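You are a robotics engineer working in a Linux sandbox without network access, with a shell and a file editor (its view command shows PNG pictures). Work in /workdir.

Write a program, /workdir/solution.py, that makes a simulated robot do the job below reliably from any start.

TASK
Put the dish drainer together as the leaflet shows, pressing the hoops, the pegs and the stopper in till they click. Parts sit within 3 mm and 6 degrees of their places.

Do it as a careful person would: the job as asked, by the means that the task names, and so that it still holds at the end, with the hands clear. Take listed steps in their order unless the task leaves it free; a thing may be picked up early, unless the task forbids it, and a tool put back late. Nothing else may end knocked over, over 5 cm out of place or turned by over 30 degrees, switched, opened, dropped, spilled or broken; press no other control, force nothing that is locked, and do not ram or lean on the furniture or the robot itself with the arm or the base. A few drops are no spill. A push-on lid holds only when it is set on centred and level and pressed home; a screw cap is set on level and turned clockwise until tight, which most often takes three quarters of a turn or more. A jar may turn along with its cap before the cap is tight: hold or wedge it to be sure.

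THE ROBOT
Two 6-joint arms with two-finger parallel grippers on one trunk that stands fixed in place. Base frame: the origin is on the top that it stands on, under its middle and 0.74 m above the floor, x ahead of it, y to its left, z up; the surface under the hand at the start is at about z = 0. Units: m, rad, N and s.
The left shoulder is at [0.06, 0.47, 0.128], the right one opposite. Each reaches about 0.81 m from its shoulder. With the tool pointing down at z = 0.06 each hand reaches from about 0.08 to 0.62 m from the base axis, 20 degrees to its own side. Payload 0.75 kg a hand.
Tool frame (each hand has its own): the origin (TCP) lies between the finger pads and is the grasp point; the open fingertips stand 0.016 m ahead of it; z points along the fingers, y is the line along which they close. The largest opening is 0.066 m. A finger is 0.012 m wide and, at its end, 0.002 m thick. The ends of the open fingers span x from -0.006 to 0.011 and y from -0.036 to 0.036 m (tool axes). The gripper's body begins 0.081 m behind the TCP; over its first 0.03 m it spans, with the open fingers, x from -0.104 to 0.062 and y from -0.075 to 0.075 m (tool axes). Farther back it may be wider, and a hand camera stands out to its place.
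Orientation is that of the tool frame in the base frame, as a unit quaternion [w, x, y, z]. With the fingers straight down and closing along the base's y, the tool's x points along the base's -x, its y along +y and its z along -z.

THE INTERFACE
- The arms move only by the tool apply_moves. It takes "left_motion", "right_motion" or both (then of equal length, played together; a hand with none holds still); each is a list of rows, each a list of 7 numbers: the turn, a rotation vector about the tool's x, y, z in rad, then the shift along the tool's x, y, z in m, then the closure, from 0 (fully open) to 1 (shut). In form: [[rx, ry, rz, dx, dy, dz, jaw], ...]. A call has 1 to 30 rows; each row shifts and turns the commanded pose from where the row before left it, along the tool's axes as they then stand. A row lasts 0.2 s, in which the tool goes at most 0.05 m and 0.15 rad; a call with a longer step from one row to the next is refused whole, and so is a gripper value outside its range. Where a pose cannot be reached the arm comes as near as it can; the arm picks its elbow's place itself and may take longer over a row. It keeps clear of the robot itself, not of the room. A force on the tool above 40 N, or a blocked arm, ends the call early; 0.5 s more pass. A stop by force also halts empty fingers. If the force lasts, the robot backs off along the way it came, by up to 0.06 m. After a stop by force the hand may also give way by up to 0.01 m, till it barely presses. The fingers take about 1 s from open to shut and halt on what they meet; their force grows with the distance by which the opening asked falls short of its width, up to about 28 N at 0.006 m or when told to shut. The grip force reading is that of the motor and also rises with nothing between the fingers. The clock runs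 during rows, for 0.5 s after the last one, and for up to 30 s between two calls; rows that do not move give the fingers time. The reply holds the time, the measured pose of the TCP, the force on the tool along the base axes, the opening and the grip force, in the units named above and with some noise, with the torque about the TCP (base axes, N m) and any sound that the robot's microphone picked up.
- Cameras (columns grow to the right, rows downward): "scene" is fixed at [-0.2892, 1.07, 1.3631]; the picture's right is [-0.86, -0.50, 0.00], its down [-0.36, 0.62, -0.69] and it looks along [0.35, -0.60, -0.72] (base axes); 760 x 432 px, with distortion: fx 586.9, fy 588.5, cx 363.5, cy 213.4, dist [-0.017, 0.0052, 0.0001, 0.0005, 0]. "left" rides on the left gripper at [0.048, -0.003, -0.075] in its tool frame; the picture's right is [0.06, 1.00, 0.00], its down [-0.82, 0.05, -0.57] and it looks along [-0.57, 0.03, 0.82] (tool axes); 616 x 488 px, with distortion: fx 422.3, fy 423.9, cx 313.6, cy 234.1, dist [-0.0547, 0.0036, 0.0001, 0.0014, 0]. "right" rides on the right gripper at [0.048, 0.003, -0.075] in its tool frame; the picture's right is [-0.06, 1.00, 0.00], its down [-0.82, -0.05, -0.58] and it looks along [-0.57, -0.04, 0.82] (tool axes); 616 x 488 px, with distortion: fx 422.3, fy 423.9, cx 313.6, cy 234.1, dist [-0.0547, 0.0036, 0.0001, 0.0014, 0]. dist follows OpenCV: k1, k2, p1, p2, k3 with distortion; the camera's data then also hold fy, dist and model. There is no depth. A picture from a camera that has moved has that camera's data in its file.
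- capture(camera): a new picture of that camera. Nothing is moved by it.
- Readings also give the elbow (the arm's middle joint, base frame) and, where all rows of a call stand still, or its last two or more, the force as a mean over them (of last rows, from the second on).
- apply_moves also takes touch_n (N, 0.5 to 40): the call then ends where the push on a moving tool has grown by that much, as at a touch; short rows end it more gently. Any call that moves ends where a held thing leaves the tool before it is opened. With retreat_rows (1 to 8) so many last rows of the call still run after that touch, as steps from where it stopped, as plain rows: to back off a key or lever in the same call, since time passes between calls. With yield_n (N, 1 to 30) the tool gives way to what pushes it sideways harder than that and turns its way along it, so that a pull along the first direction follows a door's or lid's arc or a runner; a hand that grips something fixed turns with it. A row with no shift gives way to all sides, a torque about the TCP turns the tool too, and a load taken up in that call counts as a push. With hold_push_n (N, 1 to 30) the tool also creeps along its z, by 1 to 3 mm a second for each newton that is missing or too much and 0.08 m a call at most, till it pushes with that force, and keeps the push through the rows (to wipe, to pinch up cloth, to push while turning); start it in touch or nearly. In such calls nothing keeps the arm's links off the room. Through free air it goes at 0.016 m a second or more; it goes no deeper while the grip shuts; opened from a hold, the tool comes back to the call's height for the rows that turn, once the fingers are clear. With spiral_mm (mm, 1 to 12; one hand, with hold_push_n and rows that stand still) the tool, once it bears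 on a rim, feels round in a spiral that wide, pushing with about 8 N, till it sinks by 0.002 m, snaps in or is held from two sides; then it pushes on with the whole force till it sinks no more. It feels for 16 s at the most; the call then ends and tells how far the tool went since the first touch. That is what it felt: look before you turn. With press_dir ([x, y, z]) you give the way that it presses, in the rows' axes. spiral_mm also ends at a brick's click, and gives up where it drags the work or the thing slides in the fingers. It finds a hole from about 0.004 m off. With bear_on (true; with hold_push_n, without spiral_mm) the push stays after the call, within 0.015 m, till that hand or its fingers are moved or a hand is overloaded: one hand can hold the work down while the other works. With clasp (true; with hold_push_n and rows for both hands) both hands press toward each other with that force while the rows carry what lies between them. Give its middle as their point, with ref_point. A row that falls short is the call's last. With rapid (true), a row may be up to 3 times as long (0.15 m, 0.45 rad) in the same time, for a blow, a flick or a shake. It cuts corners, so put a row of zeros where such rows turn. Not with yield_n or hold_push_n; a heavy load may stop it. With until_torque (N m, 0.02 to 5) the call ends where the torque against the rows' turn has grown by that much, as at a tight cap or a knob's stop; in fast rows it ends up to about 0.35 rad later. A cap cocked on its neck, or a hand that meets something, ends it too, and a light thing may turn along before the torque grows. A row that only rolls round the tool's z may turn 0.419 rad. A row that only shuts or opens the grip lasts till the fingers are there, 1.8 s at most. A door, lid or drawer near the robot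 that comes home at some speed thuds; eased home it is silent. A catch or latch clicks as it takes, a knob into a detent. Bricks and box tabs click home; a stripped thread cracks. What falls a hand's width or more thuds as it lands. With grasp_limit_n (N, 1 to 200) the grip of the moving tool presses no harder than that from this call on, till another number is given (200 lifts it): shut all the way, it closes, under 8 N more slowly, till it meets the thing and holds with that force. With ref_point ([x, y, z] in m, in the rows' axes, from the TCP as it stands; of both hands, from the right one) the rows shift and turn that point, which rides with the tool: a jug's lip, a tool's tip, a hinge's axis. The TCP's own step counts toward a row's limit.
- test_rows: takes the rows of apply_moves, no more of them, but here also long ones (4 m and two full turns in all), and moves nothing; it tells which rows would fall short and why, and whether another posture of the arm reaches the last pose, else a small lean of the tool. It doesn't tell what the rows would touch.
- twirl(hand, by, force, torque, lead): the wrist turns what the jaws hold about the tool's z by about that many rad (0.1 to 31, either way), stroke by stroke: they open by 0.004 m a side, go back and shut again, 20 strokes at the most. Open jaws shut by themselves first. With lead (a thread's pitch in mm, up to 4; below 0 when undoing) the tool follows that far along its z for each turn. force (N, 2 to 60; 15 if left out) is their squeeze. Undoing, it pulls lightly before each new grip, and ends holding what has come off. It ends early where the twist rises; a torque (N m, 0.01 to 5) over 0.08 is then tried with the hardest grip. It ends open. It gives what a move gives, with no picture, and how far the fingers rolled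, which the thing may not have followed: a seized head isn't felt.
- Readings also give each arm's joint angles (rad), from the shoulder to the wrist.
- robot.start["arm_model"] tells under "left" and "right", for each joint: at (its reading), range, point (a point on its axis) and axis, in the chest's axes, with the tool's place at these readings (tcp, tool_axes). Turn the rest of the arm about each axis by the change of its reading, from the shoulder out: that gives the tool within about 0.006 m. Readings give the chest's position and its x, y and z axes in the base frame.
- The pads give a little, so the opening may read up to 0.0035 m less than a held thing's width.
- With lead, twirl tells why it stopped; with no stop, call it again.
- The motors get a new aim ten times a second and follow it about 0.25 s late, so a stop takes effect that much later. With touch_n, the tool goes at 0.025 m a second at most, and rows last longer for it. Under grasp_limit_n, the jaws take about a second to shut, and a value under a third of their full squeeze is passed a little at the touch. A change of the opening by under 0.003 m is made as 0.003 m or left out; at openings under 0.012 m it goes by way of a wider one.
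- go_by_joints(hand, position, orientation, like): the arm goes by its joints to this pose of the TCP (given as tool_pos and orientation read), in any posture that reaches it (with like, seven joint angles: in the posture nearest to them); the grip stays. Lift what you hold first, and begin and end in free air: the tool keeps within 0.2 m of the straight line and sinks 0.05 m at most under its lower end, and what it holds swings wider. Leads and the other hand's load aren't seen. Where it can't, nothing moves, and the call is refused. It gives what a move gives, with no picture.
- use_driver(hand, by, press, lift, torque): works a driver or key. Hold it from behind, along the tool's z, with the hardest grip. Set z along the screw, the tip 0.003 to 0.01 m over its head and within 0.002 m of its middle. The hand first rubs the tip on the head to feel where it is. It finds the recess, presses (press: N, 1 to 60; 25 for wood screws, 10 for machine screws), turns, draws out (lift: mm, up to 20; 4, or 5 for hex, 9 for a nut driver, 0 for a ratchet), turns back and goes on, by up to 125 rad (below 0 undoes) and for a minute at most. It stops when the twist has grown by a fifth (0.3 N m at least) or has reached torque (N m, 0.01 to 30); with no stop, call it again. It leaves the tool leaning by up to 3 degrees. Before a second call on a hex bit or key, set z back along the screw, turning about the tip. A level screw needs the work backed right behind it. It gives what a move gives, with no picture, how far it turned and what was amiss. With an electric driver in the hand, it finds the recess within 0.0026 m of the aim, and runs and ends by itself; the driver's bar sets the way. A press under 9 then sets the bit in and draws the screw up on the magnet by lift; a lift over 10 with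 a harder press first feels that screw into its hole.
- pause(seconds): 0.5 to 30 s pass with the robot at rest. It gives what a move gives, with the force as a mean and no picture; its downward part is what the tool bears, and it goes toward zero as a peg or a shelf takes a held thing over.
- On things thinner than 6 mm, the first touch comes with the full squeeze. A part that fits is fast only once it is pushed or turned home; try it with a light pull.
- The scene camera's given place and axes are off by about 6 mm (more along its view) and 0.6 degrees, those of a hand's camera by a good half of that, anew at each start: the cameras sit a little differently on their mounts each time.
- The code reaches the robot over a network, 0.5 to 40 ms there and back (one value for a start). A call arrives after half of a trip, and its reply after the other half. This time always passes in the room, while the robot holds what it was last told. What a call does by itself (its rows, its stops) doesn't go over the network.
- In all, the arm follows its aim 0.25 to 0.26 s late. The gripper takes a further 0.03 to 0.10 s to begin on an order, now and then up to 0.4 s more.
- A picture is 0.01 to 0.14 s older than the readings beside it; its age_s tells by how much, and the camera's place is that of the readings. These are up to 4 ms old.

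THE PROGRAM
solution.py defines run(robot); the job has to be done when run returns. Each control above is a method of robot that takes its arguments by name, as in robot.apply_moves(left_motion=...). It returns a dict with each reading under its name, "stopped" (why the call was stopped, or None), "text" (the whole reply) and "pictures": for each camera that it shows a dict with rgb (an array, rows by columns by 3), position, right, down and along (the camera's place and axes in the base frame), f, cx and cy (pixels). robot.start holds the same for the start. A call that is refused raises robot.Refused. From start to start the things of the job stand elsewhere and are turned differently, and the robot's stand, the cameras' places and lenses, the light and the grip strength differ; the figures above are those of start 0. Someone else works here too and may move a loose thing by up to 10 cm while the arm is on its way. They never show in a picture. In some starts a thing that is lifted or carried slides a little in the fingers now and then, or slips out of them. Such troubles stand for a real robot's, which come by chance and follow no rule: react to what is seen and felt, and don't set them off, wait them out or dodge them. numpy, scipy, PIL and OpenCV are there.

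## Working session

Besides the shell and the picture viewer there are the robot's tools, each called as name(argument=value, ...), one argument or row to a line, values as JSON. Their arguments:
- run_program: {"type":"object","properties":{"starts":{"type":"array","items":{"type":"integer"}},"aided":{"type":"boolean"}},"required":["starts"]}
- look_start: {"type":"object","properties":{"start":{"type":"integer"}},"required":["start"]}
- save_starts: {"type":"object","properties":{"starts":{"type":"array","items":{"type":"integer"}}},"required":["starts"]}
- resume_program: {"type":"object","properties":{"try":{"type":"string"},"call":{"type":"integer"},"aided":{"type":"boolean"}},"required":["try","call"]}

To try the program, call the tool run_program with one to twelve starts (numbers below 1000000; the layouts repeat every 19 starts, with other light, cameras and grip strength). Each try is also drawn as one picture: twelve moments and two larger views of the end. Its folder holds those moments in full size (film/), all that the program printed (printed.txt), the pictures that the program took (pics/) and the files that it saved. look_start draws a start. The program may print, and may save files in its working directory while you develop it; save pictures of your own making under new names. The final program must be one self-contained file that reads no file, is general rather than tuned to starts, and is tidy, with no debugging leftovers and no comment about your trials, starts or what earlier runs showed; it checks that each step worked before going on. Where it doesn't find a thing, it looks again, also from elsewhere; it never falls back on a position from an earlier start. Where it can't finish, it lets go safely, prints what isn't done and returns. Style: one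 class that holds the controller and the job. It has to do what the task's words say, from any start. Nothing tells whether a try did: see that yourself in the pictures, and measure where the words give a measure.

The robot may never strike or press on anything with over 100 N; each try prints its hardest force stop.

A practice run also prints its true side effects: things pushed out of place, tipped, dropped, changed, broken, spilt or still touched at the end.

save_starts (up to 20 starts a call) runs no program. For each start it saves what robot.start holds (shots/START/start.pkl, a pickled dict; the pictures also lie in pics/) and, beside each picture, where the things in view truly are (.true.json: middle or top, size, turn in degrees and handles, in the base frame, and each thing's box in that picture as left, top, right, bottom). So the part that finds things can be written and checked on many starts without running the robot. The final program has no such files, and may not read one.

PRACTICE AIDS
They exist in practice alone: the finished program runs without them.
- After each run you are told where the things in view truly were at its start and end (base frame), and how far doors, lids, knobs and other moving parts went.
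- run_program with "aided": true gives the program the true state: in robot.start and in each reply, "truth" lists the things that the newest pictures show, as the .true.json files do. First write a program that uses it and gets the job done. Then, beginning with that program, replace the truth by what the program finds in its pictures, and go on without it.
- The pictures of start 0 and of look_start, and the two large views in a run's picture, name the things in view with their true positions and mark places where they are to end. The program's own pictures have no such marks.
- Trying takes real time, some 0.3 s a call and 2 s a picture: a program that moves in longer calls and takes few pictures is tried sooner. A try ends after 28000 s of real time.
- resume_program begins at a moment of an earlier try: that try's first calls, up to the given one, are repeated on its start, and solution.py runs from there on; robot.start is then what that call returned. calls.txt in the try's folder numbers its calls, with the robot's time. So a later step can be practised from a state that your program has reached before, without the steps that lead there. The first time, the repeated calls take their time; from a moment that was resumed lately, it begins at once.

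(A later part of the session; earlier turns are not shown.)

```bash
cd /workdir && cat src/d_vision.py
```

```text
# ------------------------------------------------------------------ pictures

FINGER_HULLS = [mm(-3, 0, 17, 8, 0, 17, -3, 2.5, 17, 8, 2.5, 17,
                   -24, 7, -45, 18, 5, -33, -24, 28, -45, 18, 24, -33),
                mm(18, 5, -31, 18, 29, -31, 25, 5, -41, 25, 30, -41, -24, 7, -45, -24, 28, -45,
                   -18, 7, -62, -18, 30, -62, 21, 7, -62, 21, 30, -62)]
BINS = 16


def camera_pose(picture):
    U, _, V = np.linalg.svd(np.c_[picture["right"], picture["down"], picture["along"]])
    return pose(U @ V, picture["position"])


def make_view(picture, cam):
    """A picture prepared for measuring, with the camera's pose `cam`."""
    rgb = np.asarray(picture["rgb"])
    smooth = cv2.GaussianBlur(rgb.astype(np.float32), (0, 0), 0.7)
    return Record(rgb=rgb, smooth=smooth, tints=[smooth @ t for t in TINTS], cam=cam, maps={},
                  focal=np.array([picture["f"], picture.get("fy", picture["f"])]),
                  centre=np.array([picture["cx"], picture["cy"]]),
                  dist=np.array(picture.get("dist", np.zeros(5)), float),
                  size=np.array(rgb.shape[1::-1]), free=np.ones(rgb.shape[:2], bool))


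def moved_view(view, cam):
    return Record(**{**vars(view), "cam": cam})


def project(view, P):
    """Pixels of points; those behind the camera fall far outside the picture."""
    C = (P - view.cam[:3, 3]) @ view.cam[:3, :3]
    z = np.maximum(C[..., 2], 1e-3)
    x, y = C[..., 0] / z, C[..., 1] / z
    k1, k2, p1, p2, k3 = view.dist
    r2 = np.minimum(x * x + y * y, 2.0)
    g = 1 + r2 * (k1 + r2 * (k2 + r2 * k3))
    cross = 2 * np.clip(x * y, -1, 1)
    uv = np.stack([x * g + p1 * cross + p2 * (r2 + 2 * np.minimum(x * x, 2)),
                   y * g + p2 * cross + p1 * (r2 + 2 * np.minimum(y * y, 2))], -1)
    return np.where(C[..., 2:] > 5e-3, uv * view.focal + view.centre, -1e4)


def rays(view, uv):
    """Directions in which the pixels look."""
    K = np.r_[np.c_[np.diag(view.focal), view.centre], [EZ]]
    xy = cv2.undistortPoints(np.reshape(uv, (-1, 1, 2)).astype(float), K, view.dist)[:, 0]
    return unit(np.c_[xy, np.ones(len(xy))] @ view.cam[:3, :3].T)


def in_picture(view, uv, margin=3):
    """Which pixels lie in the picture and are not covered by the fingers."""
    inside = ((uv > margin) & (uv < view.size - 1 - margin)).all(-1)
    ij = np.where(inside[..., None], uv, 0).round().astype(int)
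    return inside & view.free[ij[..., 1], ij[..., 0]]


def cover_fingers(view, mount, opening, margin):
    """Marks the pixels that the hand's own fingers cover."""
    mask = np.zeros(view.free.shape, np.uint8)
    for piece, side in itertools.product(FINGER_HULLS, (1, -1)):
        P = (piece.reshape(-1, 3) + EY * opening / 2) * (1, side, 1)
        uv = project(moved_view(view, mount), P)
        uv = np.clip(uv[uv[:, 0] > -9e3], -4e3, 4e3)
        cv2.fillConvexPoly(mask, cv2.convexHull(uv.round().astype(np.int32)), 1)
    disc = cv2.getStructuringElement(cv2.MORPH_ELLIPSE, (2 * margin + 1,) * 2)
    view.free = cv2.dilate(mask, disc) == 0


def edge_pixels(view, form, k, M, P, out):
    """Pixels of the edge points and the picture's normals there, toward the brighter side."""
    R, P = M[..., :3, :3].swapaxes(-1, -2), at(M, P)
    uv = project(view, P)
    normal = unit(project(view, P + 1e-4 * form.edges[k, 3:6] @ R) - uv)[..., ::-1] * (1, -1)
    side = np.sum((project(view, P + 1e-4 * out @ R) - uv) * normal, -1) * form.edges[k, 12]
    return P, uv, normal * np.where(side > 0, -1, 1)[..., None]


def samples(view, form, M, around=None):
    """The numbers of the edge points of a shape at pose M that the view can see."""
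    k, P, _ = visible_edges(form, at(inv(M), view.cam[:3, 3]),
                            lambda P: in_picture(view, project(view, at(M, P))))
    if around is not None:
        eye, P = view.cam[:3, 3], at(M, P)
        k = k[~hidden(around, eye, P, 0.5 * MM) & ~behind_balls(around.balls, eye, P)]
    return k


def expect(view, form, k, M):
    """Pixels and normals of some edge points, and how they move as the shape is nudged."""
    P, out, _ = edges_from(form, at(inv(M), view.cam[:3, 3]))
    P, uv, normal = edge_pixels(view, form, k, M, P[k], out[k])
    pull = np.sum((project(view, P + 1e-5 * np.eye(3)[:, None]) - uv) * normal, 2).T / 1e-5
    return uv, normal, np.c_[pull, np.cross(P - M[:3, 3], pull)]


def measure(view, form, k, M, reach):
    """How far, in pixels, the picture's edges lie from the shape's, and how strong they are."""
    uv, normal, J = expect(view, form, k, M)
    s = np.arange(-reach - 1.5, reach + 1.6, 0.5)
    grid = (uv[:, None, None] + s[:, None] * normal[:, None, None]
            + np.array([-1, 0, 1])[:, None, None] * (normal[:, ::-1] * (1, -1))[:, None, None])
    profile, tints = np.zeros((len(k), len(s))), form.edges[k, 13].astype(int)
    for tint in np.unique(tints):
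        strip = grid[tints == tint].reshape(-1, len(s), 2).astype(np.float32)
        values = cv2.remap(view.tints[tint], strip, None, cv2.INTER_CUBIC,
                           borderMode=cv2.BORDER_REPLICATE)
        profile[tints == tint] = values.reshape(-1, 3, len(s)).mean(1)
    slope = profile[:, 2:] - profile[:, :-2]
    slope = np.where(form.edges[k, 12:13] == 0, np.abs(slope), slope)
    before, top, after, s = slope[:, :-2], slope[:, 1:-1], slope[:, 2:], s[2:-2]
    merit = np.minimum(top, 12 + 0.15 * top) * np.exp(-(s / reach) ** 2)
    merit *= (top >= before) & (top > after) & (top > 1.5)
    best = np.arange(len(k)), merit.argmax(1)
    bend = np.minimum(before[best] - 2 * top[best] + after[best], -1e-6)
    found = (merit[best] > 0) & in_picture(view, uv, 1)
    offset = np.where(found, s[best[1]] + 0.25 * (before[best] - after[best]) / bend, 0)
    return offset, top[best] * found, J * found[:, None]


def fit(views, form, M, prior, around=None, reaches=(8, 5, 3, 2, 2), anchor=None):
    """Fits a shape's pose to the edges in the views, held toward `anchor` by the prior."""
    anchor = M if anchor is None else anchor
    result = Record(pose=M, info=np.zeros((6, 6)), hits=0, share=0.0, merit=0.0)
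    for step, reach in enumerate(reaches):
        if step % 2 == 0:
            seen = [(view, samples(view, form, M, around)) for view in views]
        found = [measure(view, form, k, M, reach) for view, k in seen if len(k)]
        if not found:
            return result
        offset, strength, J = (np.concatenate(column) for column in zip(*found))
        trust, d = np.minimum(strength / 10, 1) ** 2, np.zeros(6)
        for scale in (0.7, 0.4, 0.25, 0.25):
            weight = trust / (1 + ((offset - J @ d) / (scale * reach)) ** 2) ** 2
            info = J.T @ (J * weight[:, None])
            d = np.linalg.solve(info + prior, J.T @ (weight * offset) + prior @ gap(anchor, M))
        M = nudge(M, d)
    good = (strength > 2.5) & (np.abs(offset - J @ d) < 1)
    return Record(pose=M, info=info, hits=int(good.sum()), share=good.mean(),
                  merit=good.sum() * good.mean() ** 2)


def edge_maps(view, tint, blur):
    """How much each pixel's surroundings look like an edge of each direction."""
    if (tint, blur) not in view.maps:
        image = cv2.GaussianBlur(view.tints[tint], (0, 0), 0.9)
        gx, gy = (cv2.Sobel(image, cv2.CV_32F, *order) / 8 for order in ((1, 0), (0, 1)))
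        size = np.hypot(gx, gy) + 1e-3
        weight = size ** 2 / (size ** 2 + (3.5 if tint <= WHITE else 7) ** 2) * view.free
        disc = cv2.getStructuringElement(cv2.MORPH_ELLIPSE, (2 * (blur // 2) + 1,) * 2)
        maps = []
        for a in np.arange(BINS) * 2 * np.pi / BINS:
            along = np.maximum(gx * np.float32(np.cos(a)) + gy * np.float32(np.sin(a)), 0) / size
            spread = cv2.dilate((along ** 2) ** 3 * weight, disc)
            maps.append(cv2.GaussianBlur(spread, (0, 0), 0.5 * blur))
        view.maps[tint, blur] = np.array(maps)
    return view.maps[tint, blur]


def sweep(views, form, turns, places, blur, most=60):
    """Scores a shape at every pair of a rotation and a place: turns by places."""
    total, count = np.zeros((2, len(turns), len(places)))
    for (i, R), view in itertools.product(enumerate(turns), views):
        k, P, out = visible_edges(form, (view.cam[:3, 3] - places.mean(0)) @ R)
        pick = np.unique(np.linspace(0, len(k) - 1, most).astype(int))[:len(k)]
        k, P, out = k[pick], P[pick], out[pick]
        _, uv, normal = edge_pixels(view, form, k, pose(R, places), P, out)
        inside = in_picture(view, uv)
        u, v = np.where(inside[..., None], uv, 0).round().astype(int).transpose(2, 0, 1)
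        b = np.round(np.arctan2(normal[..., 1], normal[..., 0]) * BINS / (2 * np.pi)).astype(int)
        for tint in np.unique(form.edges[k, 13]).astype(int):
            m = form.edges[k, 13] == tint
            maps = edge_maps(view, tint, blur)
            value = maps[b[:, m] % BINS, v[:, m], u[:, m]]
            if not form.edges[k[m], 12].any():
                value = np.maximum(value, maps[(b[:, m] + BINS // 2) % BINS, v[:, m], u[:, m]])
            total[i] += (value * inside[:, m]).sum(1)
        count[i] += inside.sum(1)
    return total / (count + 0.25 * most * len(views))


def best_poses(scores, turns, places, n, apart=0.012, angle=15 * DEG):
    """The n best of the swept poses that differ from each other."""
    chosen = []
    for index in np.argsort(-scores, axis=None)[:60 * n]:
        i, j = np.unravel_index(index, scores.shape)
        if all(length(M[:3, 3] - places[j]) > apart
               or np.trace(M[:3, :3].T @ turns[i]) < 1 + 2 * np.cos(angle) for M in chosen):
            chosen.append(pose(turns[i], places[j]))
        if len(chosen) == n:
            break
    return chosen


def search(views, form, turns, places, blur, prior, around=None, tries=5, most=60):
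    """The best fit of a shape that starts from one of these rotations and places."""
    scores = sweep(views, form, turns, places, blur, most)
    reaches = (1.5 * blur + 1, 1.5 * blur + 1, blur + 2, blur + 1, 4, 3, 2, 2)
    return max((fit(views, form, M, prior, around, reaches)
                for M in best_poses(scores, turns, places, tries)), key=lambda found: found.merit)


def coloured(views, tint, places, around):
    """For each place, the share of the views that show it in this colour."""
    yes, seen = np.zeros((2, len(places)))
    for view in views:
        uv = project(view, places)
        inside = in_picture(view, uv)
        r, g, b = np.log(view.smooth[tuple(uv[inside].round().astype(int).T[::-1])] + 8).T
        tinted = {RED: r - g > 0.75, TEAL: g - r > 0.3,
                  ORANGE: (r - g > 0.38) & (g - b > 0.5) & (r > 5)}[tint]
        yes[inside] += tinted
        seen[inside] += 1
    return yes / (seen + 0.5)


def directions(step):
    """Rotations that take z evenly to all directions."""
    return np.concatenate([about(2, np.arange(0, 2 * np.pi, step / max(np.sin(tilt), 1e-3)))
                           @ about(1, tilt) for tilt in np.arange(0, np.pi + 1e-3, step)])
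```

```bash
cd /workdir && cat src/f_job.py
```

```text
# ------------------------------------------------------------------ the job

# Where a joint comes to rest, from its command, after moving up and after moving down.
LAG = np.array([[-3, -10, -8, -3, -3, -4], [3, 24, 12, 3, 7, 4]]) * 1e-3
HOME = {"left": np.array([-0.7, -0.45, 1.75, 0, 1.84, 0]),
        "right": np.array([0.7, -0.45, 1.75, 0, 1.84, 0])}
# How far off the joints' zeros, the camera's mount and the shoulder's place may be.
ERROR_SPREAD = np.r_[np.array([0.6, 0.6, 0.8, 2.5, 2.5, 2.5]) * DEG,
                     mm(3.5, 3.5, 3.5), np.full(3, 0.35 * DEG), mm(4, 4, 2), np.full(3, 0.3 * DEG)]
FLAT = stiffness(mm(20, 20, 1.5), np.array([0.3, 0.3, 6]) * DEG)
HOVER, LIFT = 0.012, 0.04
UNITS = np.repeat((1 / MM, 1 / DEG), 3)


class Setback(Exception):
    """A step did not work out and may be tried again."""


class Job:
    """Controls the two arms and puts the drainer together."""

    def __init__(self, robot):
        self.robot = robot
        self.random = np.random.default_rng(1)
        self.arms = self.left, self.right = [self.new_arm(hand) for hand in HANDS]
        self.left.other, self.right.other = self.right, self.left
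        self.fixtures = {"robot": (STAND, np.eye(4)), "unseen": (UNSEEN, np.eye(4))}
        self.base = None
        self.parts, self.steps = [], leaflet_steps()
        self.take_readings(robot.start)

    def new_arm(self, hand):
        picture = self.robot.start["pictures"][hand]
        mount = inv(read_tool(self.robot.start, hand)) @ camera_pose(picture)
        return Record(hand=hand, offsets=np.zeros(6), lag=LAG.copy(), aim=None, closure=0.0,
                      given_root=SHOULDER[hand], root=SHOULDER[hand],
                      given_mount=mount, mount=mount, view=make_view(picture, mount), held=None)

    # -------------------------------------------------------------- moving

    def take_readings(self, reply):
        self.reply = reply
        for arm in self.arms:
            arm.q = solve_joints(arm.given_root, read_tool(reply, arm.hand)) + arm.offsets
            arm.tool = tool_at(arm.root, arm.q)
            arm.opening = max(reply[arm.hand + "_opening"], 0.0)
            if arm.held:
                arm.held.pose = arm.tool @ arm.held.in_hand

    def regain_aim(self, arm):
        """Gives the arm an absolute command, so that it is known where the next rows start."""
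        aim = arm.q - arm.offsets - arm.lag.mean(0)
        M = tool_at(arm.given_root, aim)
        self.take_readings(self.robot.go_by_joints(
            hand=arm.hand, position=M[:3, 3].tolist(),
            orientation=np.roll(Rotation.from_matrix(M[:3, :3]).as_quat(), 1).tolist(),
            like=self.reply[arm.hand + "_joint angles"]))
        arm.aim = aim

    def send(self, arm, aims, **options):
        """Commands a run of joint angles, one row each."""
        aims = np.vstack([arm.aim, aims])
        jumps = gap(tool_at(arm.root, aims[1:]), tool_at(arm.root, aims[:-1]))
        splits = np.maximum(length(jumps[:, :3]) / 0.046, length(jumps[:, 3:]) / 0.14) // 1 + 1
        aims = np.vstack([aims[0]] + [np.linspace(a, b, int(n) + 1)[1:]
                                      for a, b, n in zip(aims, aims[1:], splits)])
        poses = tool_at(arm.given_root, aims)
        steps = inv(poses[:-1]) @ poses[1:]
        rows = np.c_[rotvec(steps[:, :3, :3]), steps[:, :3, 3], np.full(len(steps), arm.closure)]
        for first in range(0, len(rows), 30):
            self.take_readings(self.robot.apply_moves(
                **{arm.hand + "_motion": rows[first:first + 30].tolist()}, **options))
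            arm.aim = aims[min(first + 30, len(rows))]
            if self.reply["stopped"]:
                raise Setback(f"the {arm.hand} arm was stopped: {self.reply['stopped']}")

    def follow(self, arm, path, learning=0.5, dwell=1):
        """Leads the joints through these true angles, making up for their friction."""
        lag = np.clip(arm.q - arm.offsets - arm.aim, arm.lag[0] - 0.01, arm.lag[1] + 0.01)
        anchor, way, aims = arm.q, np.zeros(6), []
        for q in path:
            moved = np.abs(q - anchor) > 0.8e-3
            way, anchor = np.where(moved, q - anchor, way), np.where(moved, q, anchor)
            lag = np.where(way > 0, arm.lag[0], np.where(way < 0, arm.lag[1], lag))
            aims.append(q - arm.offsets - lag)
        self.send(arm, aims + aims[-1:] * dwell)
        lag = np.clip(arm.q - arm.offsets - arm.aim, 2 * LAG[0] - 0.006, 2.5 * LAG[1] + 0.006)
        arm.lag += learning * np.array([way > 0, way < 0]) * (lag - arm.lag)
        arm.lag.sort(axis=0)

    def line(self, arm, M, pace=0.008, **options):
        """Moves the tool straight to a pose, `pace` at a row."""
        d = gap(M, arm.tool)
        n = int(max(length(d[:3]), 0.15 * length(d[3:])) / pace) + 1
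        path = solve_joints(arm.root, nudge(arm.tool, np.outer(np.arange(1, n + 1) / n, d)))
        if joint_room(path).min() < -0.07:
            raise Setback(f"the {arm.hand} arm cannot reach along its way")
        self.follow(arm, path, **options)

    def settle(self, arm, M, point, within=mm(0.4, 0.4, 1.5), tries=5):
        """Trims the joints until `point`, which rides on the tool, is where pose M has it."""
        for _ in range(tries):
            spot = at(arm.tool, point)
            error = gap(M @ shift(point), arm.tool @ shift(point))
            scale = np.r_[within, np.full(3, 0.6 * DEG)]
            if np.abs(error / scale).max() < 1:
                return
            J = jacobian(arm.root, arm.q, spot) / scale[:, None]
            effort = np.diag(np.array([15, 5, 4, 20, 20, 30]) ** -2.0) * 1e6
            step = np.linalg.solve(J.T @ J + 0.3 * effort, J.T @ (error / scale))
            self.follow(arm, [arm.q + step], learning=0.8)

    def set_jaws(self, arm, width, **options):
        arm.closure = float(np.clip(1 - width / OPEN, 0, 1))
        self.send(arm, [arm.aim], **options)

    # -------------------------------------------------------------- keeping clear

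    def balls_of(self, arm, q=None, opening=None):
        q = arm.q if q is None else q
        hand = hand_balls(arm.opening if opening is None else opening)
        return np.concatenate([placed(tool_at(arm.root, q), hand), link_balls(arm.root, q)], -2)

    def surroundings(self, arm=None, without=(), with_other=True):
        """All that an arm has to keep clear of, or that hides things from its camera."""
        things = list(self.fixtures.values())
        if self.base is not None and "base" not in without:
            things.append((BASE, self.base))
        things += [(part.kind.form, part.pose) for part in self.parts
                   if not any(part is skipped for skipped in without)]
        if arm is None or not with_other:
            return gather(things)
        return gather(things, self.balls_of(arm.other))

    def clearance(self, arm, Q, around, opening=None, load=None):
        """For each posture, the gap between the arm, with the balls `load` in its hand, and
        the surroundings."""
        balls = self.balls_of(arm, Q, opening)
        body, forearm = balls[:, 2 * len(FINGER_BALLS):-14], balls[:, -10:-4]
        own = length(body[:, :, None, :3] - forearm[:, None, :, :3]) - body[:, :, None, 3]
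        if load is not None:
            balls = np.concatenate([balls, placed(tool_at(arm.root, Q), load)], 1)
        gaps = solid_gaps(around, balls).min(1)
        if len(around.balls):
            gaps = np.minimum(gaps, ball_gaps(balls, around.balls).min(1))
        return np.where(own.min((1, 2)) > 0.03, gaps, -0.1)

    def load_of(self, arm):
        return placed(arm.held.in_hand, arm.held.kind.balls) if arm.held else None

    def stations(self, arm, q):
        """Postures that draw the hand up or back from q."""
        M = tool_at(arm.root, q)
        ways = [EZ * d for d in (0.03, 0.07, 0.12, 0.18)] + [-M[:3, 2] * d for d in (0.04, 0.1)]
        leaned = q + np.outer((0.15, 0.3, 0.5), (0, -1, 0.3, 0, 0.7, 0))
        return np.vstack([solve_joints(arm.root, shift(ways) @ M), leaned])

    def route(self, arm, goal, around):
        """A way through free air to a posture, as a list of postures, or None."""
        load, ends = self.load_of(arm), np.array([arm.q, goal])
        homes = HOME[arm.hand] + np.outer((arm.q[5], goal[5]), np.eye(6)[5])
        nodes = np.vstack([self.stations(arm, arm.q), self.stations(arm, goal), homes])
        scattered = (ends[self.random.integers(2, size=150)] + (0, -0.25, 0, 0, 0, 0)
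                     + self.random.normal(size=(150, 6)) * (0.3, 0.2, 0.3, 0.4, 0.4, 0.6))
        nodes = np.vstack([nodes[joint_room(nodes) > 0], scattered[joint_room(scattered) > 0][:14]])
        nodes = np.vstack([ends, nodes[self.clearance(arm, nodes, around, load=load) > 0.006]])
        room = self.clearance(arm, ends, around, load=load)
        cost = joint_distance(nodes[:, None], nodes) + 0.02
        tested = np.zeros(cost.shape, bool)
        while True:
            way = cheapest_way(cost)
            if cost[way[:-1], way[1:]].max() > 100:
                return None
            legs = [leg for leg in zip(way, way[1:]) if not tested[leg]]
            if not legs:
                return nodes[way]
            i, j = legs[0]
            Q = np.linspace(nodes[i], nodes[j], int(cost[i, j] / 0.012) + 2)
            gaps = self.clearance(arm, Q, around, load=load)
            near = np.min(room - 1.5 * MM + 0.15 * joint_distance(Q[:, None], ends), 1)
            least = np.min(gaps, where=gaps < near, initial=1.0)
            cost[i, j] += np.interp(least, mm(3, 4, 8, 14, 24), (1000, 2, 0.6, 0.2, 0))
            cost[j, i], tested[i, j], tested[j, i] = cost[i, j], True, True

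    def park(self, arm):
        if joint_distance(arm.q, HOME[arm.hand]) > 0.05:
            self.travel(arm, HOME[arm.hand], insist=False)

    def travel(self, arm, goal, insist=True):
        """Goes to a posture, slowly where it is tight; the other arm makes way if it must."""
        around = self.surroundings(arm, [arm.held])
        way = None
        if ball_gaps(self.balls_of(arm, goal), around.balls).min() > 0:
            way = self.route(arm, goal, around)
        if way is None:
            if not insist:
                raise Setback(f"there is no free way for the {arm.hand} arm")
            self.park(arm.other)
            return self.travel(arm, goal, insist=False)
        Q = np.vstack([way[0]] + [np.linspace(a, b, int(joint_distance(a, b) / 0.006) + 2)[1:]
                                  for a, b in zip(way, way[1:])])
        gaps = minimum_filter1d(self.clearance(arm, Q, around, load=self.load_of(arm)), 9)
        steps = gap(tool_at(arm.root, Q[1:]), tool_at(arm.root, Q[:-1]))
        sweep_length = np.maximum(length(steps[:, :3]), 0.22 * length(steps[:, 3:]))
        sweep_length = np.maximum(sweep_length, 0.7 * joint_distance(Q[1:], Q[:-1]))
        clock = np.r_[0, np.cumsum(sweep_length / np.clip(0.7 * gaps[1:], 0.006, 0.028) + 1e-6)]
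        ticks = np.linspace(0, clock[-1], int(clock[-1]) + 2)[1:]
        ticks = np.r_[ticks[:-1], ticks[-1] - 0.35 * ticks[0], ticks[-1] - 0.1 * ticks[0], ticks[-1]]
        self.follow(arm, np.stack([np.interp(ticks, clock, joint) for joint in Q.T], 1), 0.3)

    # -------------------------------------------------------------- looking

    def look(self, arm):
        picture = self.robot.capture(camera=arm.hand)["pictures"][arm.hand]
        given = camera_pose(picture)
        q = solve_joints(arm.given_root, given @ inv(arm.given_mount))
        arm.view = view = make_view(picture, tool_at(arm.root, q + arm.offsets) @ arm.mount)
        view.given, view.given_mount = given, inv(read_tool(self.reply, arm.hand)) @ given
        cover_fingers(view, arm.mount, arm.opening, 5)
        return view

    def viewpoints(self, arm, target, around, distance, slant, most, margin=0.02, n=3000):
        """Clear postures from which the camera looks at `target`, within these ranges of
        distance and of angle from straight down."""
        target = target + np.zeros((n, 3))
        draw = self.random.uniform
        back = (about(2, draw(-np.pi, np.pi, n))
                @ about(1, np.arccos(draw(*np.cos(slant[::-1]), n))))
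        R = back @ DOWN @ about(2, draw(-np.pi, np.pi, n)) @ about(0, -(12 if arm.opening > 0.04 else 19) * DEG)
        cams = pose(R, target + back[:, :, 2] * draw(*distance, (n, 1)))
        Q = solve_joints(arm.root, cams @ inv(arm.mount))
        Q = Q[(joint_room(Q) > 0.06) & (np.abs(Q[:, 3]) < 1.7)]
        Q = Q[np.argsort(joint_distance(Q, arm.q) + draw(0, 0.5, len(Q)))[:4 * most]]
        if not len(Q):
            return Q
        return Q[self.clearance(arm, Q, around, load=self.load_of(arm)) > margin][:most]

    # -------------------------------------------------------------- learning the arms' errors

    def calibration_misfit(self, x, sights):
        """What joint offsets, camera mounts and a base pose x leave unexplained of the sights."""
        misfit = [x[3:] / np.tile(ERROR_SPREAD, 2)]
        for arm, errors in zip(self.arms, x[3:].reshape(2, 18)):
            own = [sight for sight in sights if sight.arm is arm]
            if own:
                given, base, spot = (np.array([vars(sight)[key] for sight in own])
                                     for key in ("given", "base", "spot"))
                q = solve_joints(arm.given_root, given @ inv(arm.given_mount)) + errors[:6]
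                seen = (tool_at(nudge(arm.given_root, errors[12:]), q)
                        @ nudge(arm.given_mount, errors[6:12]) @ base)
                d = gap(seen @ shift(spot), upright(x[0], x[1], BASE_LEVEL, x[2]) @ shift(spot))
                misfit.append((d / np.repeat((0.3 * MM, 0.09 * DEG), 3)).ravel())
        return np.concatenate(misfit)

    def sight_base(self, arm, unknown=False):
        """Looks at the base and tells where it lies in the camera's frame, or gives None."""
        view = self.look(arm)
        if unknown:
            turns = about(2, np.arange(0, 360, 5) * DEG)
            places = grid((0.32, 0.03, BASE_LEVEL), (0.18, 0.15, 0), 0.009)
        else:
            turns = about(2, yaw_of(self.base) + np.arange(-10, 11, 2.5) * DEG)
            places = grid(self.base[:3, 3], 0.05, 0.005)
        found = search([view], BASE, turns, places, 8, stiffness(mm(30, 30, 15), 0.06),
                       tries=8 if unknown else 4, most=120)
        if found.hits < 170 or found.share < 0.62:
            return None
        spot = BASE.edges[samples(view, BASE, found.pose), :3].mean(0)
        return Record(arm=arm, view=view, given=view.given, mount=view.given_mount, spot=spot,
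                      base=inv(view.cam) @ found.pose, pose=found.pose)

    def telling_posture(self, arm, x, sights):
        """The posture whose sight of the base would tell most about the arm's errors."""
        targets = at(self.base, self.random.uniform(-1, 1, (3000, 3)) * mm(90, 50, 0))
        Q = self.viewpoints(arm, targets, self.surroundings(arm, with_other=False), (0.17, 0.34),
                            (0, 50 * DEG), 80, 0.04)
        cams = tool_at(arm.root, Q) @ arm.mount
        shown = [in_picture(arm.view, project(moved_view(arm.view, cam),
                                              at(self.base, BASE.edges[:, :3]))) for cam in cams]
        keep = np.mean(shown, 1) > min(0.36, np.median(np.mean(shown, 1)))
        planned = [Record(arm=arm, given=tool_at(arm.given_root, q - arm.offsets) @ arm.given_mount,
                          base=inv(cam) @ self.base, spot=np.zeros(3))
                   for q, cam in zip(Q[keep], cams[keep])]
        known, new = (approx_fprime(x, self.calibration_misfit, 1e-6, group)
                      for group in (sights, planned))
        gain = [np.linalg.slogdet(known.T @ known + J.T @ J)[1]
                for J in new[36:].reshape(-1, 6, len(x))]
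        return Q[keep][np.argmax(gain - 1.5 * joint_distance(Q[keep], arm.q))]

    def calibrate(self):
        """Finds the base, and from many sights of it the errors of the joints and cameras."""
        sights, x = [], np.zeros(39)
        for arm in self.arms:
            self.park(arm.other)
            lost = True
            for _ in range(18):
                if lost:
                    Q = self.viewpoints(arm, (0.32, 0.03, 0), self.surroundings(arm), (0.36, 0.44),
                                        (0, 35 * DEG), 1, 0.04)
                    self.travel(arm, Q[0])
                else:
                    self.travel(arm, self.telling_posture(arm, x, sights))
                sight = self.sight_base(arm, lost and not sights)
                lost = sight is None
                if lost:
                    continue
                if not sights:
                    x[:3] = *sight.pose[:2, 3], yaw_of(sight.pose)
                sights.append(sight)
                own = np.array([s.mount for s in sights if s.arm is arm])
                arm.given_mount = nudge(own[0], gap(own, own[0]).mean(0))
                solution = least_squares(self.calibration_misfit, x, args=(sights,), x_scale=0.01,
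                                         loss="soft_l1", f_scale=2)
                x = solution.x
                for each, errors in zip(self.arms, x[3:].reshape(2, 18)):
                    each.offsets, each.mount = errors[:6], nudge(each.given_mount, errors[6:12])
                    each.root = nudge(each.given_root, errors[12:])
                self.base = upright(x[0], x[1], BASE_LEVEL, x[2])
                self.fixtures["unseen"] = unseen_beside(self.base), np.eye(4)
                self.take_readings(self.reply)
                self.note("calibrate", arm.hand, len(own), x, solution.fun)
                if len(own) >= 9:
                    break
        return [moved_view(sight.view, self.base @ inv(sight.base)) for sight in sights]
```

```bash
cd /workdir && cat src/g_find.py src/h_hands.py
```

```text
    # -------------------------------------------------------------- finding things

    def scan(self, arm, spots, times=3):
        """Pictures from above, till most of the spots have shown in a few of them."""
        views, shown = [], np.zeros(len(spots))
        while len(views) < 3 * times and np.mean(shown >= times) < 0.88:
            need = 0.4 ** shown
            targets = spots[self.random.choice(len(spots), 3000, p=need / need.sum())]
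            Q = self.viewpoints(arm, targets, self.surroundings(arm), (0.26, 0.38), (0, 35 * DEG),
                                100, 0.03)
            if not len(Q):
                break
            sees = np.array([in_picture(arm.view, project(moved_view(arm.view, cam), spots), 15)
                             & (length(spots - cam[:3, 3]) < 0.48)
                             for cam in tool_at(arm.root, Q) @ arm.mount])
            best = np.argmax(sees @ need / need.sum() - 0.15 * joint_distance(Q, arm.q))
            self.travel(arm, Q[best])
            views.append(self.look(arm))
            shown += sees[best]
        return views

    def add_part(self, kind, M):
        self.parts.append(Record(kind=kind, pose=M, in_hand=None, setting=0.0, seat=None))
        self.note("found", kind.name, M[:3, 3], M[:3, 2])

    def find_board(self, name, form, views, middle):
        """Finds the tray or the rack, and the parts that stand on it."""
        found = search(views, form, about(2, np.arange(0, 180, 5) * DEG), grid(middle, 0.13, 0.008),
                       8, FLAT, most=70)
        self.note("board", name, found.hits, found.share)
        if found.hits < 80 or found.share < 0.5:
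            return False
        ways = []
        for M in found.pose @ pose(about(2, np.array([0, np.pi]))):
            fits = [(kind, fit(views, kind.form, M @ stand, stiffness(2 * MM, 2 * DEG),
                               gather([(form, M)]), (4, 3, 2, 2))) for kind, stand in STANDS[name]]
            ways.append((M, [(kind, f.pose) for kind, f in fits if f.share > 0.66 and f.hits > 25]))
        M, standing = max(ways, key=lambda way: len(way[1]))
        self.fixtures[name] = form, M
        for kind, M in standing:
            self.add_part(kind, M)
        return True

    def find_loose(self, kind, views, middle, reach):
        """Looks for a part that lies or stands by itself."""
        around = self.surroundings()
        if kind is HOLDER:
            places = grid(middle + mm(0, 0, 53), np.r_[reach, 0], 0.007)
            places = places[solid_gaps(around, np.c_[places, np.full(len(places), 0.022)]) > 0]
            found = search(views, kind.form, about(2, np.arange(0, 180, 15) * DEG), places, 8,
                           stiffness(10 * MM, 12 * DEG), around, tries=8)
        else:
            places = grid(middle + mm(0, 0, 22), np.r_[reach, 0.013], 0.004)
            votes = coloured(views, RED, places, around)
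            found = search(views, kind.form, directions(20 * DEG), places[votes >= 0.8 * votes.max()],
                           3, stiffness(5 * MM, 15 * DEG), around, tries=8, most=30)
        self.note("loose", kind.name, found.hits, found.share)
        if found.share > 0.66 and found.hits > 45:
            self.add_part(kind, found.pose)

    def survey(self, views):
        """Finds the leaflet, the tray, the rack and the parts."""
        found = search(views[::2], LEAFLET, about(2, np.arange(-12, 13, 2) * DEG),
                       grid((0.53, 0.04, 0), (0.1, 0.12, 0), 0.006), 6, FLAT, most=120)
        self.note("leaflet", found.hits, found.share, found.pose[:3, 3])
        self.fixtures["leaflet"] = LEAFLET, found.pose
        for arm, name, form, y in ((self.left, "rack", RACK, 0.36), (self.right, "tray", TRAY, -0.32)):
            middle = np.array([0.37, y, 0])
            views = self.scan(arm, grid(middle + mm(0, 0, 60), (0.2, 0.16, 0), 0.02))
            self.find_board(name, form, views, middle - mm(20, 0, 0))
            self.park(arm)
        del self.fixtures["unseen"]
        for kind in (HOLDER, HOLDER, STOPPER):
            self.find_loose(kind, views, middle, (0.24, 0.22))

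    def anchored_look(self, arm):
        """A view whose camera is placed by what it shows of the base."""
        view = self.look(arm)
        found = fit([view], BASE, self.base, stiffness(1.5 * MM, 0.4 * DEG),
                    self.surroundings(arm, ["base"]), (5, 3, 2, 2))
        self.note("anchor", found.hits, round(found.share, 2), gap(found.pose, self.base) * UNITS)
        if found.hits > 60 and found.share > 0.55:
            view.cam = self.base @ inv(found.pose) @ view.cam
        return view

    def observe(self, arm, part, count, keep_off=None):
        """Anchored views from the places that tell most about where a part's feet are."""
        around, views = self.surroundings(arm, [part]), []
        feet = at(part.pose, part.kind.feet)
        levers = np.array([np.c_[np.eye(3), np.cross(foot - part.pose[:3, 3], np.eye(3))]
                           for foot in feet]) * np.array([1, 1, 0.5])[:, None]
        known, floor = stiffness(3 * MM, 3 * DEG), np.linalg.inv(stiffness(0.2 * MM, 0.1 * DEG))
        obstacles = self.surroundings(arm)
        if keep_off is not None:
            obstacles.balls = np.vstack([obstacles.balls, keep_off])
        target = (feet.mean(0) + part.pose[:3, 3]) / 2
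        Q = self.viewpoints(arm, target, obstacles, (0.15, 0.3), (25 * DEG, 78 * DEG), 70, 0.018)
        tells = []
        for cam in tool_at(arm.root, Q) @ arm.mount:
            view = moved_view(arm.view, cam)
            J = expect(view, part.kind.form, samples(view, part.kind.form, part.pose, around),
                       part.pose)[2]
            tells.append(np.linalg.inv(np.linalg.inv(J.T @ J + 1e-3 * known) + floor))
        tried = np.zeros(len(Q))
        for _ in range(min(count + 3, len(Q))):
            spread = np.einsum("fij,njk,fik->n", levers, np.linalg.inv(known + tells), levers)
            best = np.argmin(np.log(spread) + 0.8 * joint_distance(Q, arm.q) + tried)
            tried[best] = np.inf
            try:
                self.travel(arm, Q[best], insist=False)
            except Setback:
                continue
            views.append(self.anchored_look(arm))
            known = known + tells[best]
            if len(views) == count:
                break
        return views

    def refit(self, part, views, arm, prior, reaches=(10, 7, 5, 3, 2, 2)):
        """Fits a part's pose to the views of an arm; tells whether the part was made out."""
        found = fit(views, part.kind.form, part.pose, prior, self.surroundings(arm, [part]), reaches)
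        self.note("refit", part.kind.name, found.hits, round(found.share, 2),
                  gap(found.pose, part.pose) * UNITS)
        if found.hits < 15 or found.share < 0.55:
            return False
        part.pose = found.pose
        for holder in self.arms:
            if holder.held is part:
                part.in_hand = inv(holder.tool) @ part.pose
        return True

    # -------------------------------------------------------------- choosing grips

    def holding_costs(self, arm, part, M, tools, openings, rise):
        """For each turn of a part at pose M and each grip, what it costs the arm to come to it,
        to hold it so and to have it `rise` higher."""
        around = self.surroundings(without=[part])
        held = (M @ part.kind.turns)[:, None] @ tools
        Q = solve_joints(arm.root, np.array([held, held @ shift(-0.02 * EZ), shift(rise * EZ) @ held,
                                             held @ shift(-STAND_OFF * EZ)]))
        room = np.where(np.abs(Q - Q[0]).max((0, 3)) < 0.9, joint_room(Q).min(0), -1)
        costs = np.where(room > 0.02, 0.6 * np.exp(-np.abs(room) / 0.12), np.inf)
        costs += 0.05 * np.abs(Q[0, ..., 3])
        gaps = np.full(costs.shape, 1.0)
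        for postures in Q:
            t, g = np.nonzero(np.isfinite(costs) & (gaps > 0.5 * MM))
            if len(t):
                gaps[t, g] = np.minimum(gaps[t, g], self.clearance(arm, postures[t, g], around,
                                                                   openings[g]))
        return np.where(gaps > 0.5 * MM, costs + 0.6 * np.exp(-np.abs(gaps) / 0.005), np.inf)

    def seat_pose(self, seat):
        return (seat.host.part.pose if seat.host else self.base) @ seat.place

    def setting_costs(self, arm, part, seat, tools, openings):
        costs = self.holding_costs(arm, part, self.seat_pose(seat), tools, openings,
                                   seat.depth + HOVER)
        return costs + 0.5 * (np.arccos(-tools[:, 2, 2].clip(-1, 1)) / (45 * DEG)) ** 2

    def prospects(self, part, seat):
        """For each hand and grip, what it costs to get the part seated from there."""
        kind = part.kind
        costs = direct = {arm.hand: kind.setting + self.setting_costs(
            arm, part, seat, kind.tools, kind.openings).min(0) for arm in self.arms}
        passing = np.array([passing_costs(kind, *grip).min(0) for grip in zip(kind.tools, kind.widths)])
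        for _ in range(2):
            costs = {arm.hand: np.minimum(direct[arm.hand], (passing + costs[arm.other.hand]).min(1))
                     for arm in self.arms}
        return costs

    def best_pick(self, parts, prospects):
        """The cheapest way to take up one of these parts: the part, an arm, a turn and a grip."""
        options = []
        for part, arm in itertools.product(parts, self.arms):
            kind = part.kind
            costs = (self.holding_costs(arm, part, part.pose, kind.tools, kind.openings, LIFT)
                     + kind.costs + prospects[arm.hand])
            options.append((costs.min(), part, arm, *np.unravel_index(costs.argmin(), costs.shape)))
        cost, *choice = min(options, key=lambda option: option[0])
        if np.isinf(cost):
            raise Setback(f"no hand can take the {parts[0].kind.name} and seat it")
        self.note("pick", choice[0].kind.name, choice[1].hand, round(cost, 2), self.tell(choice[0].kind, choice[3]))
        return choice

    def meeting(self, giver, tool, opening, n=800):
        """A posture in which the giver offers its part to the other hand's grip `tool`."""
        part, taker = giver.held, giver.other
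        own = inv(part.in_hand)
        across = unit(own[:3, 2] - tool[:3, 2]) * np.sign(-giver.root[1, 3])
        up = -unit(own[:3, 2] + tool[:3, 2] + 1e-3 * np.cross(across, (0.6, 0.64, 0.48)))
        R = (rot(self.random.normal(0, 0.3, (n, 3))) @ about(1, self.random.normal(-0.3, 0.8, n))
             @ np.array([np.cross(across, up), across, up]))
        M = pose(R, self.random.uniform((0.2, -0.1, 0.18), (0.4, 0.1, 0.32), (n, 3)))
        back = shift(np.outer((0, -STAND_OFF), EZ))[:, None]
        give, take = solve_joints(giver.root, M @ own @ back), solve_joints(taker.root, M @ tool @ back)
        room = np.minimum(joint_room(give), joint_room(take)).min(0)
        costs = np.exp(-room / 0.2) + joint_distance(give[0], giver.q) + 2 * M[:, 2, 3]
        costs += 0.1 * (np.abs(give[0, :, 3]) + np.abs(take[0, :, 3]))
        around = self.surroundings(without=[part])
        for i in np.argsort(np.where(room > 0.05, costs, np.inf))[:min(40, np.sum(room > 0.05))]:
            links = [ball_gaps(link_balls(a.root, A[0, i]), self.balls_of(b, B[0, i], opening)).min()
                     for a, A, b, B in ((giver, give, taker, take), (taker, take, giver, give))]
            if min(*links, *self.clearance(giver, give[:, i], around, load=self.load_of(giver)),
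                   *self.clearance(taker, take[:, i], around, OPEN)) > 0.018:
                return give[0, i]
        return None

    # -------------------------------------------------------------- taking and passing parts

    def take(self, arm, part, grip):
        """Comes to a part, looks at it once more and closes the fingers on it."""
        kind, giver = part.kind, arm.other if arm.other.held is part else None
        tool, width, opening = kind.tools[grip], kind.widths[grip], kind.openings[grip]
        before = solve_joints(arm.root, part.pose @ tool @ shift(-STAND_OFF * EZ))
        wide = np.linspace(OPEN, opening, 4)
        gaps = self.clearance(arm, np.tile(before, (4, 1)), self.surroundings(arm), wide)
        self.set_jaws(arm, wide[np.argmax(gaps >= min(0.008, gaps.max()))])
        self.travel(arm, before, insist=giver is None)
        expected = part.pose
        if not self.refit(part, [self.look(arm)], arm, stiffness(2 * MM, 2 * DEG)):
            raise Setback(f"the {kind.name} is not where it was")
        self.set_jaws(arm, opening)
        self.line(arm, part.pose @ tool @ shift(-0.03 * EZ), 0.01)
        self.line(arm, part.pose @ tool @ shift(-0.012 * EZ), 0.006)
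        self.line(arm, part.pose @ tool, 0.004)
        self.settle(arm, part.pose @ tool, mm(0, 0, 8), mm(0.8, 0.8, 0.8), 2)
        self.note("at grip", gap(arm.tool, part.pose @ tool) * UNITS)
        self.set_jaws(arm, 0)
        self.note("shut", arm.opening, width, self.reply[arm.hand + "_finger_force"], gap(arm.tool, part.pose @ tool) * UNITS)
        if not max(width - 6 * MM, 0.3 * MM) < arm.opening < width + 3 * MM:
            raise Setback(f"the {kind.name} is not in the fingers")
        if giver:
            giver.held = None
        arm.held, part.in_hand, part.setting = part, inv(arm.tool) @ part.pose, kind.setting[grip]
        part.width = width
        if giver:
            self.draw_back(giver)

    def draw_back(self, arm):
        """Opens the fingers a little and draws them back along their own line."""
        arm.held = None
        self.set_jaws(arm, arm.opening + JAW_ROOM + 2 * MM)
        self.line(arm, arm.tool @ shift(-STAND_OFF * EZ), 0.008)

    def pick(self, part, arm, turn, grip):
        self.park(arm.other)
        part.pose = part.pose @ part.kind.turns[turn]
        self.take(arm, part, grip)
        self.line(arm, shift(LIFT * EZ) @ arm.tool, 0.006)

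    def hand_over(self, giver, costs):
        """Passes the held part to the other hand, by the cheapest of these turns and grips."""
        part, kind = giver.held, giver.held.kind
        for index in np.argsort(costs, axis=None)[:30]:
            turn, grip = np.unravel_index(index, costs.shape)
            if np.isinf(costs[turn, grip]):
                break
            posture = self.meeting(giver, kind.turns[turn] @ kind.tools[grip], kind.openings[grip])
            if posture is not None:
                self.note("pass", giver.other.hand, round(costs[turn, grip], 2), self.tell(kind, grip))
                part.in_hand = part.in_hand @ kind.turns[turn]
                self.travel(giver, posture)
                return self.take(giver.other, part, grip)
        raise Setback(f"the {kind.name} cannot be passed on")

    def bring(self, arm, seat, prospects):
        """Brings the held part over its seat, by way of the other hand if that is better."""
        part, kind = arm.held, arm.held.kind
        for _ in range(4):
            tool = inv(part.in_hand)
            setting = part.setting + self.setting_costs(
                arm, part, seat, tool[None], np.array([min(part.width + JAW_ROOM, OPEN)]))[:, 0]
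            passing = passing_costs(kind, tool, part.width) + prospects[arm.other.hand]
            if np.isfinite(setting.min()) and setting.min() <= passing.min():
                part.in_hand = part.in_hand @ inv(kind.turns[setting.argmin()])
                self.travel(arm, solve_joints(arm.root, self.tool_over(arm, seat, seat.depth + HOVER)))
                return arm
            self.hand_over(arm, passing)
            arm = arm.other
        raise Setback(f"no grip on the {kind.name} reaches its seat")

    def tool_over(self, arm, seat, height):
        """The tool's pose that has the held part `height` over its seat."""
        return self.seat_pose(seat) @ shift(height * EZ) @ inv(arm.held.in_hand)

    def tell(self, kind, grip):
        T = kind.tools[grip]
        return "w%.0f at %s tilt %.0f" % (kind.widths[grip] / MM, T[:3, 3] / MM, np.arccos(-T[2, 2]) / DEG)

    def note(self, *what):
        pass
```

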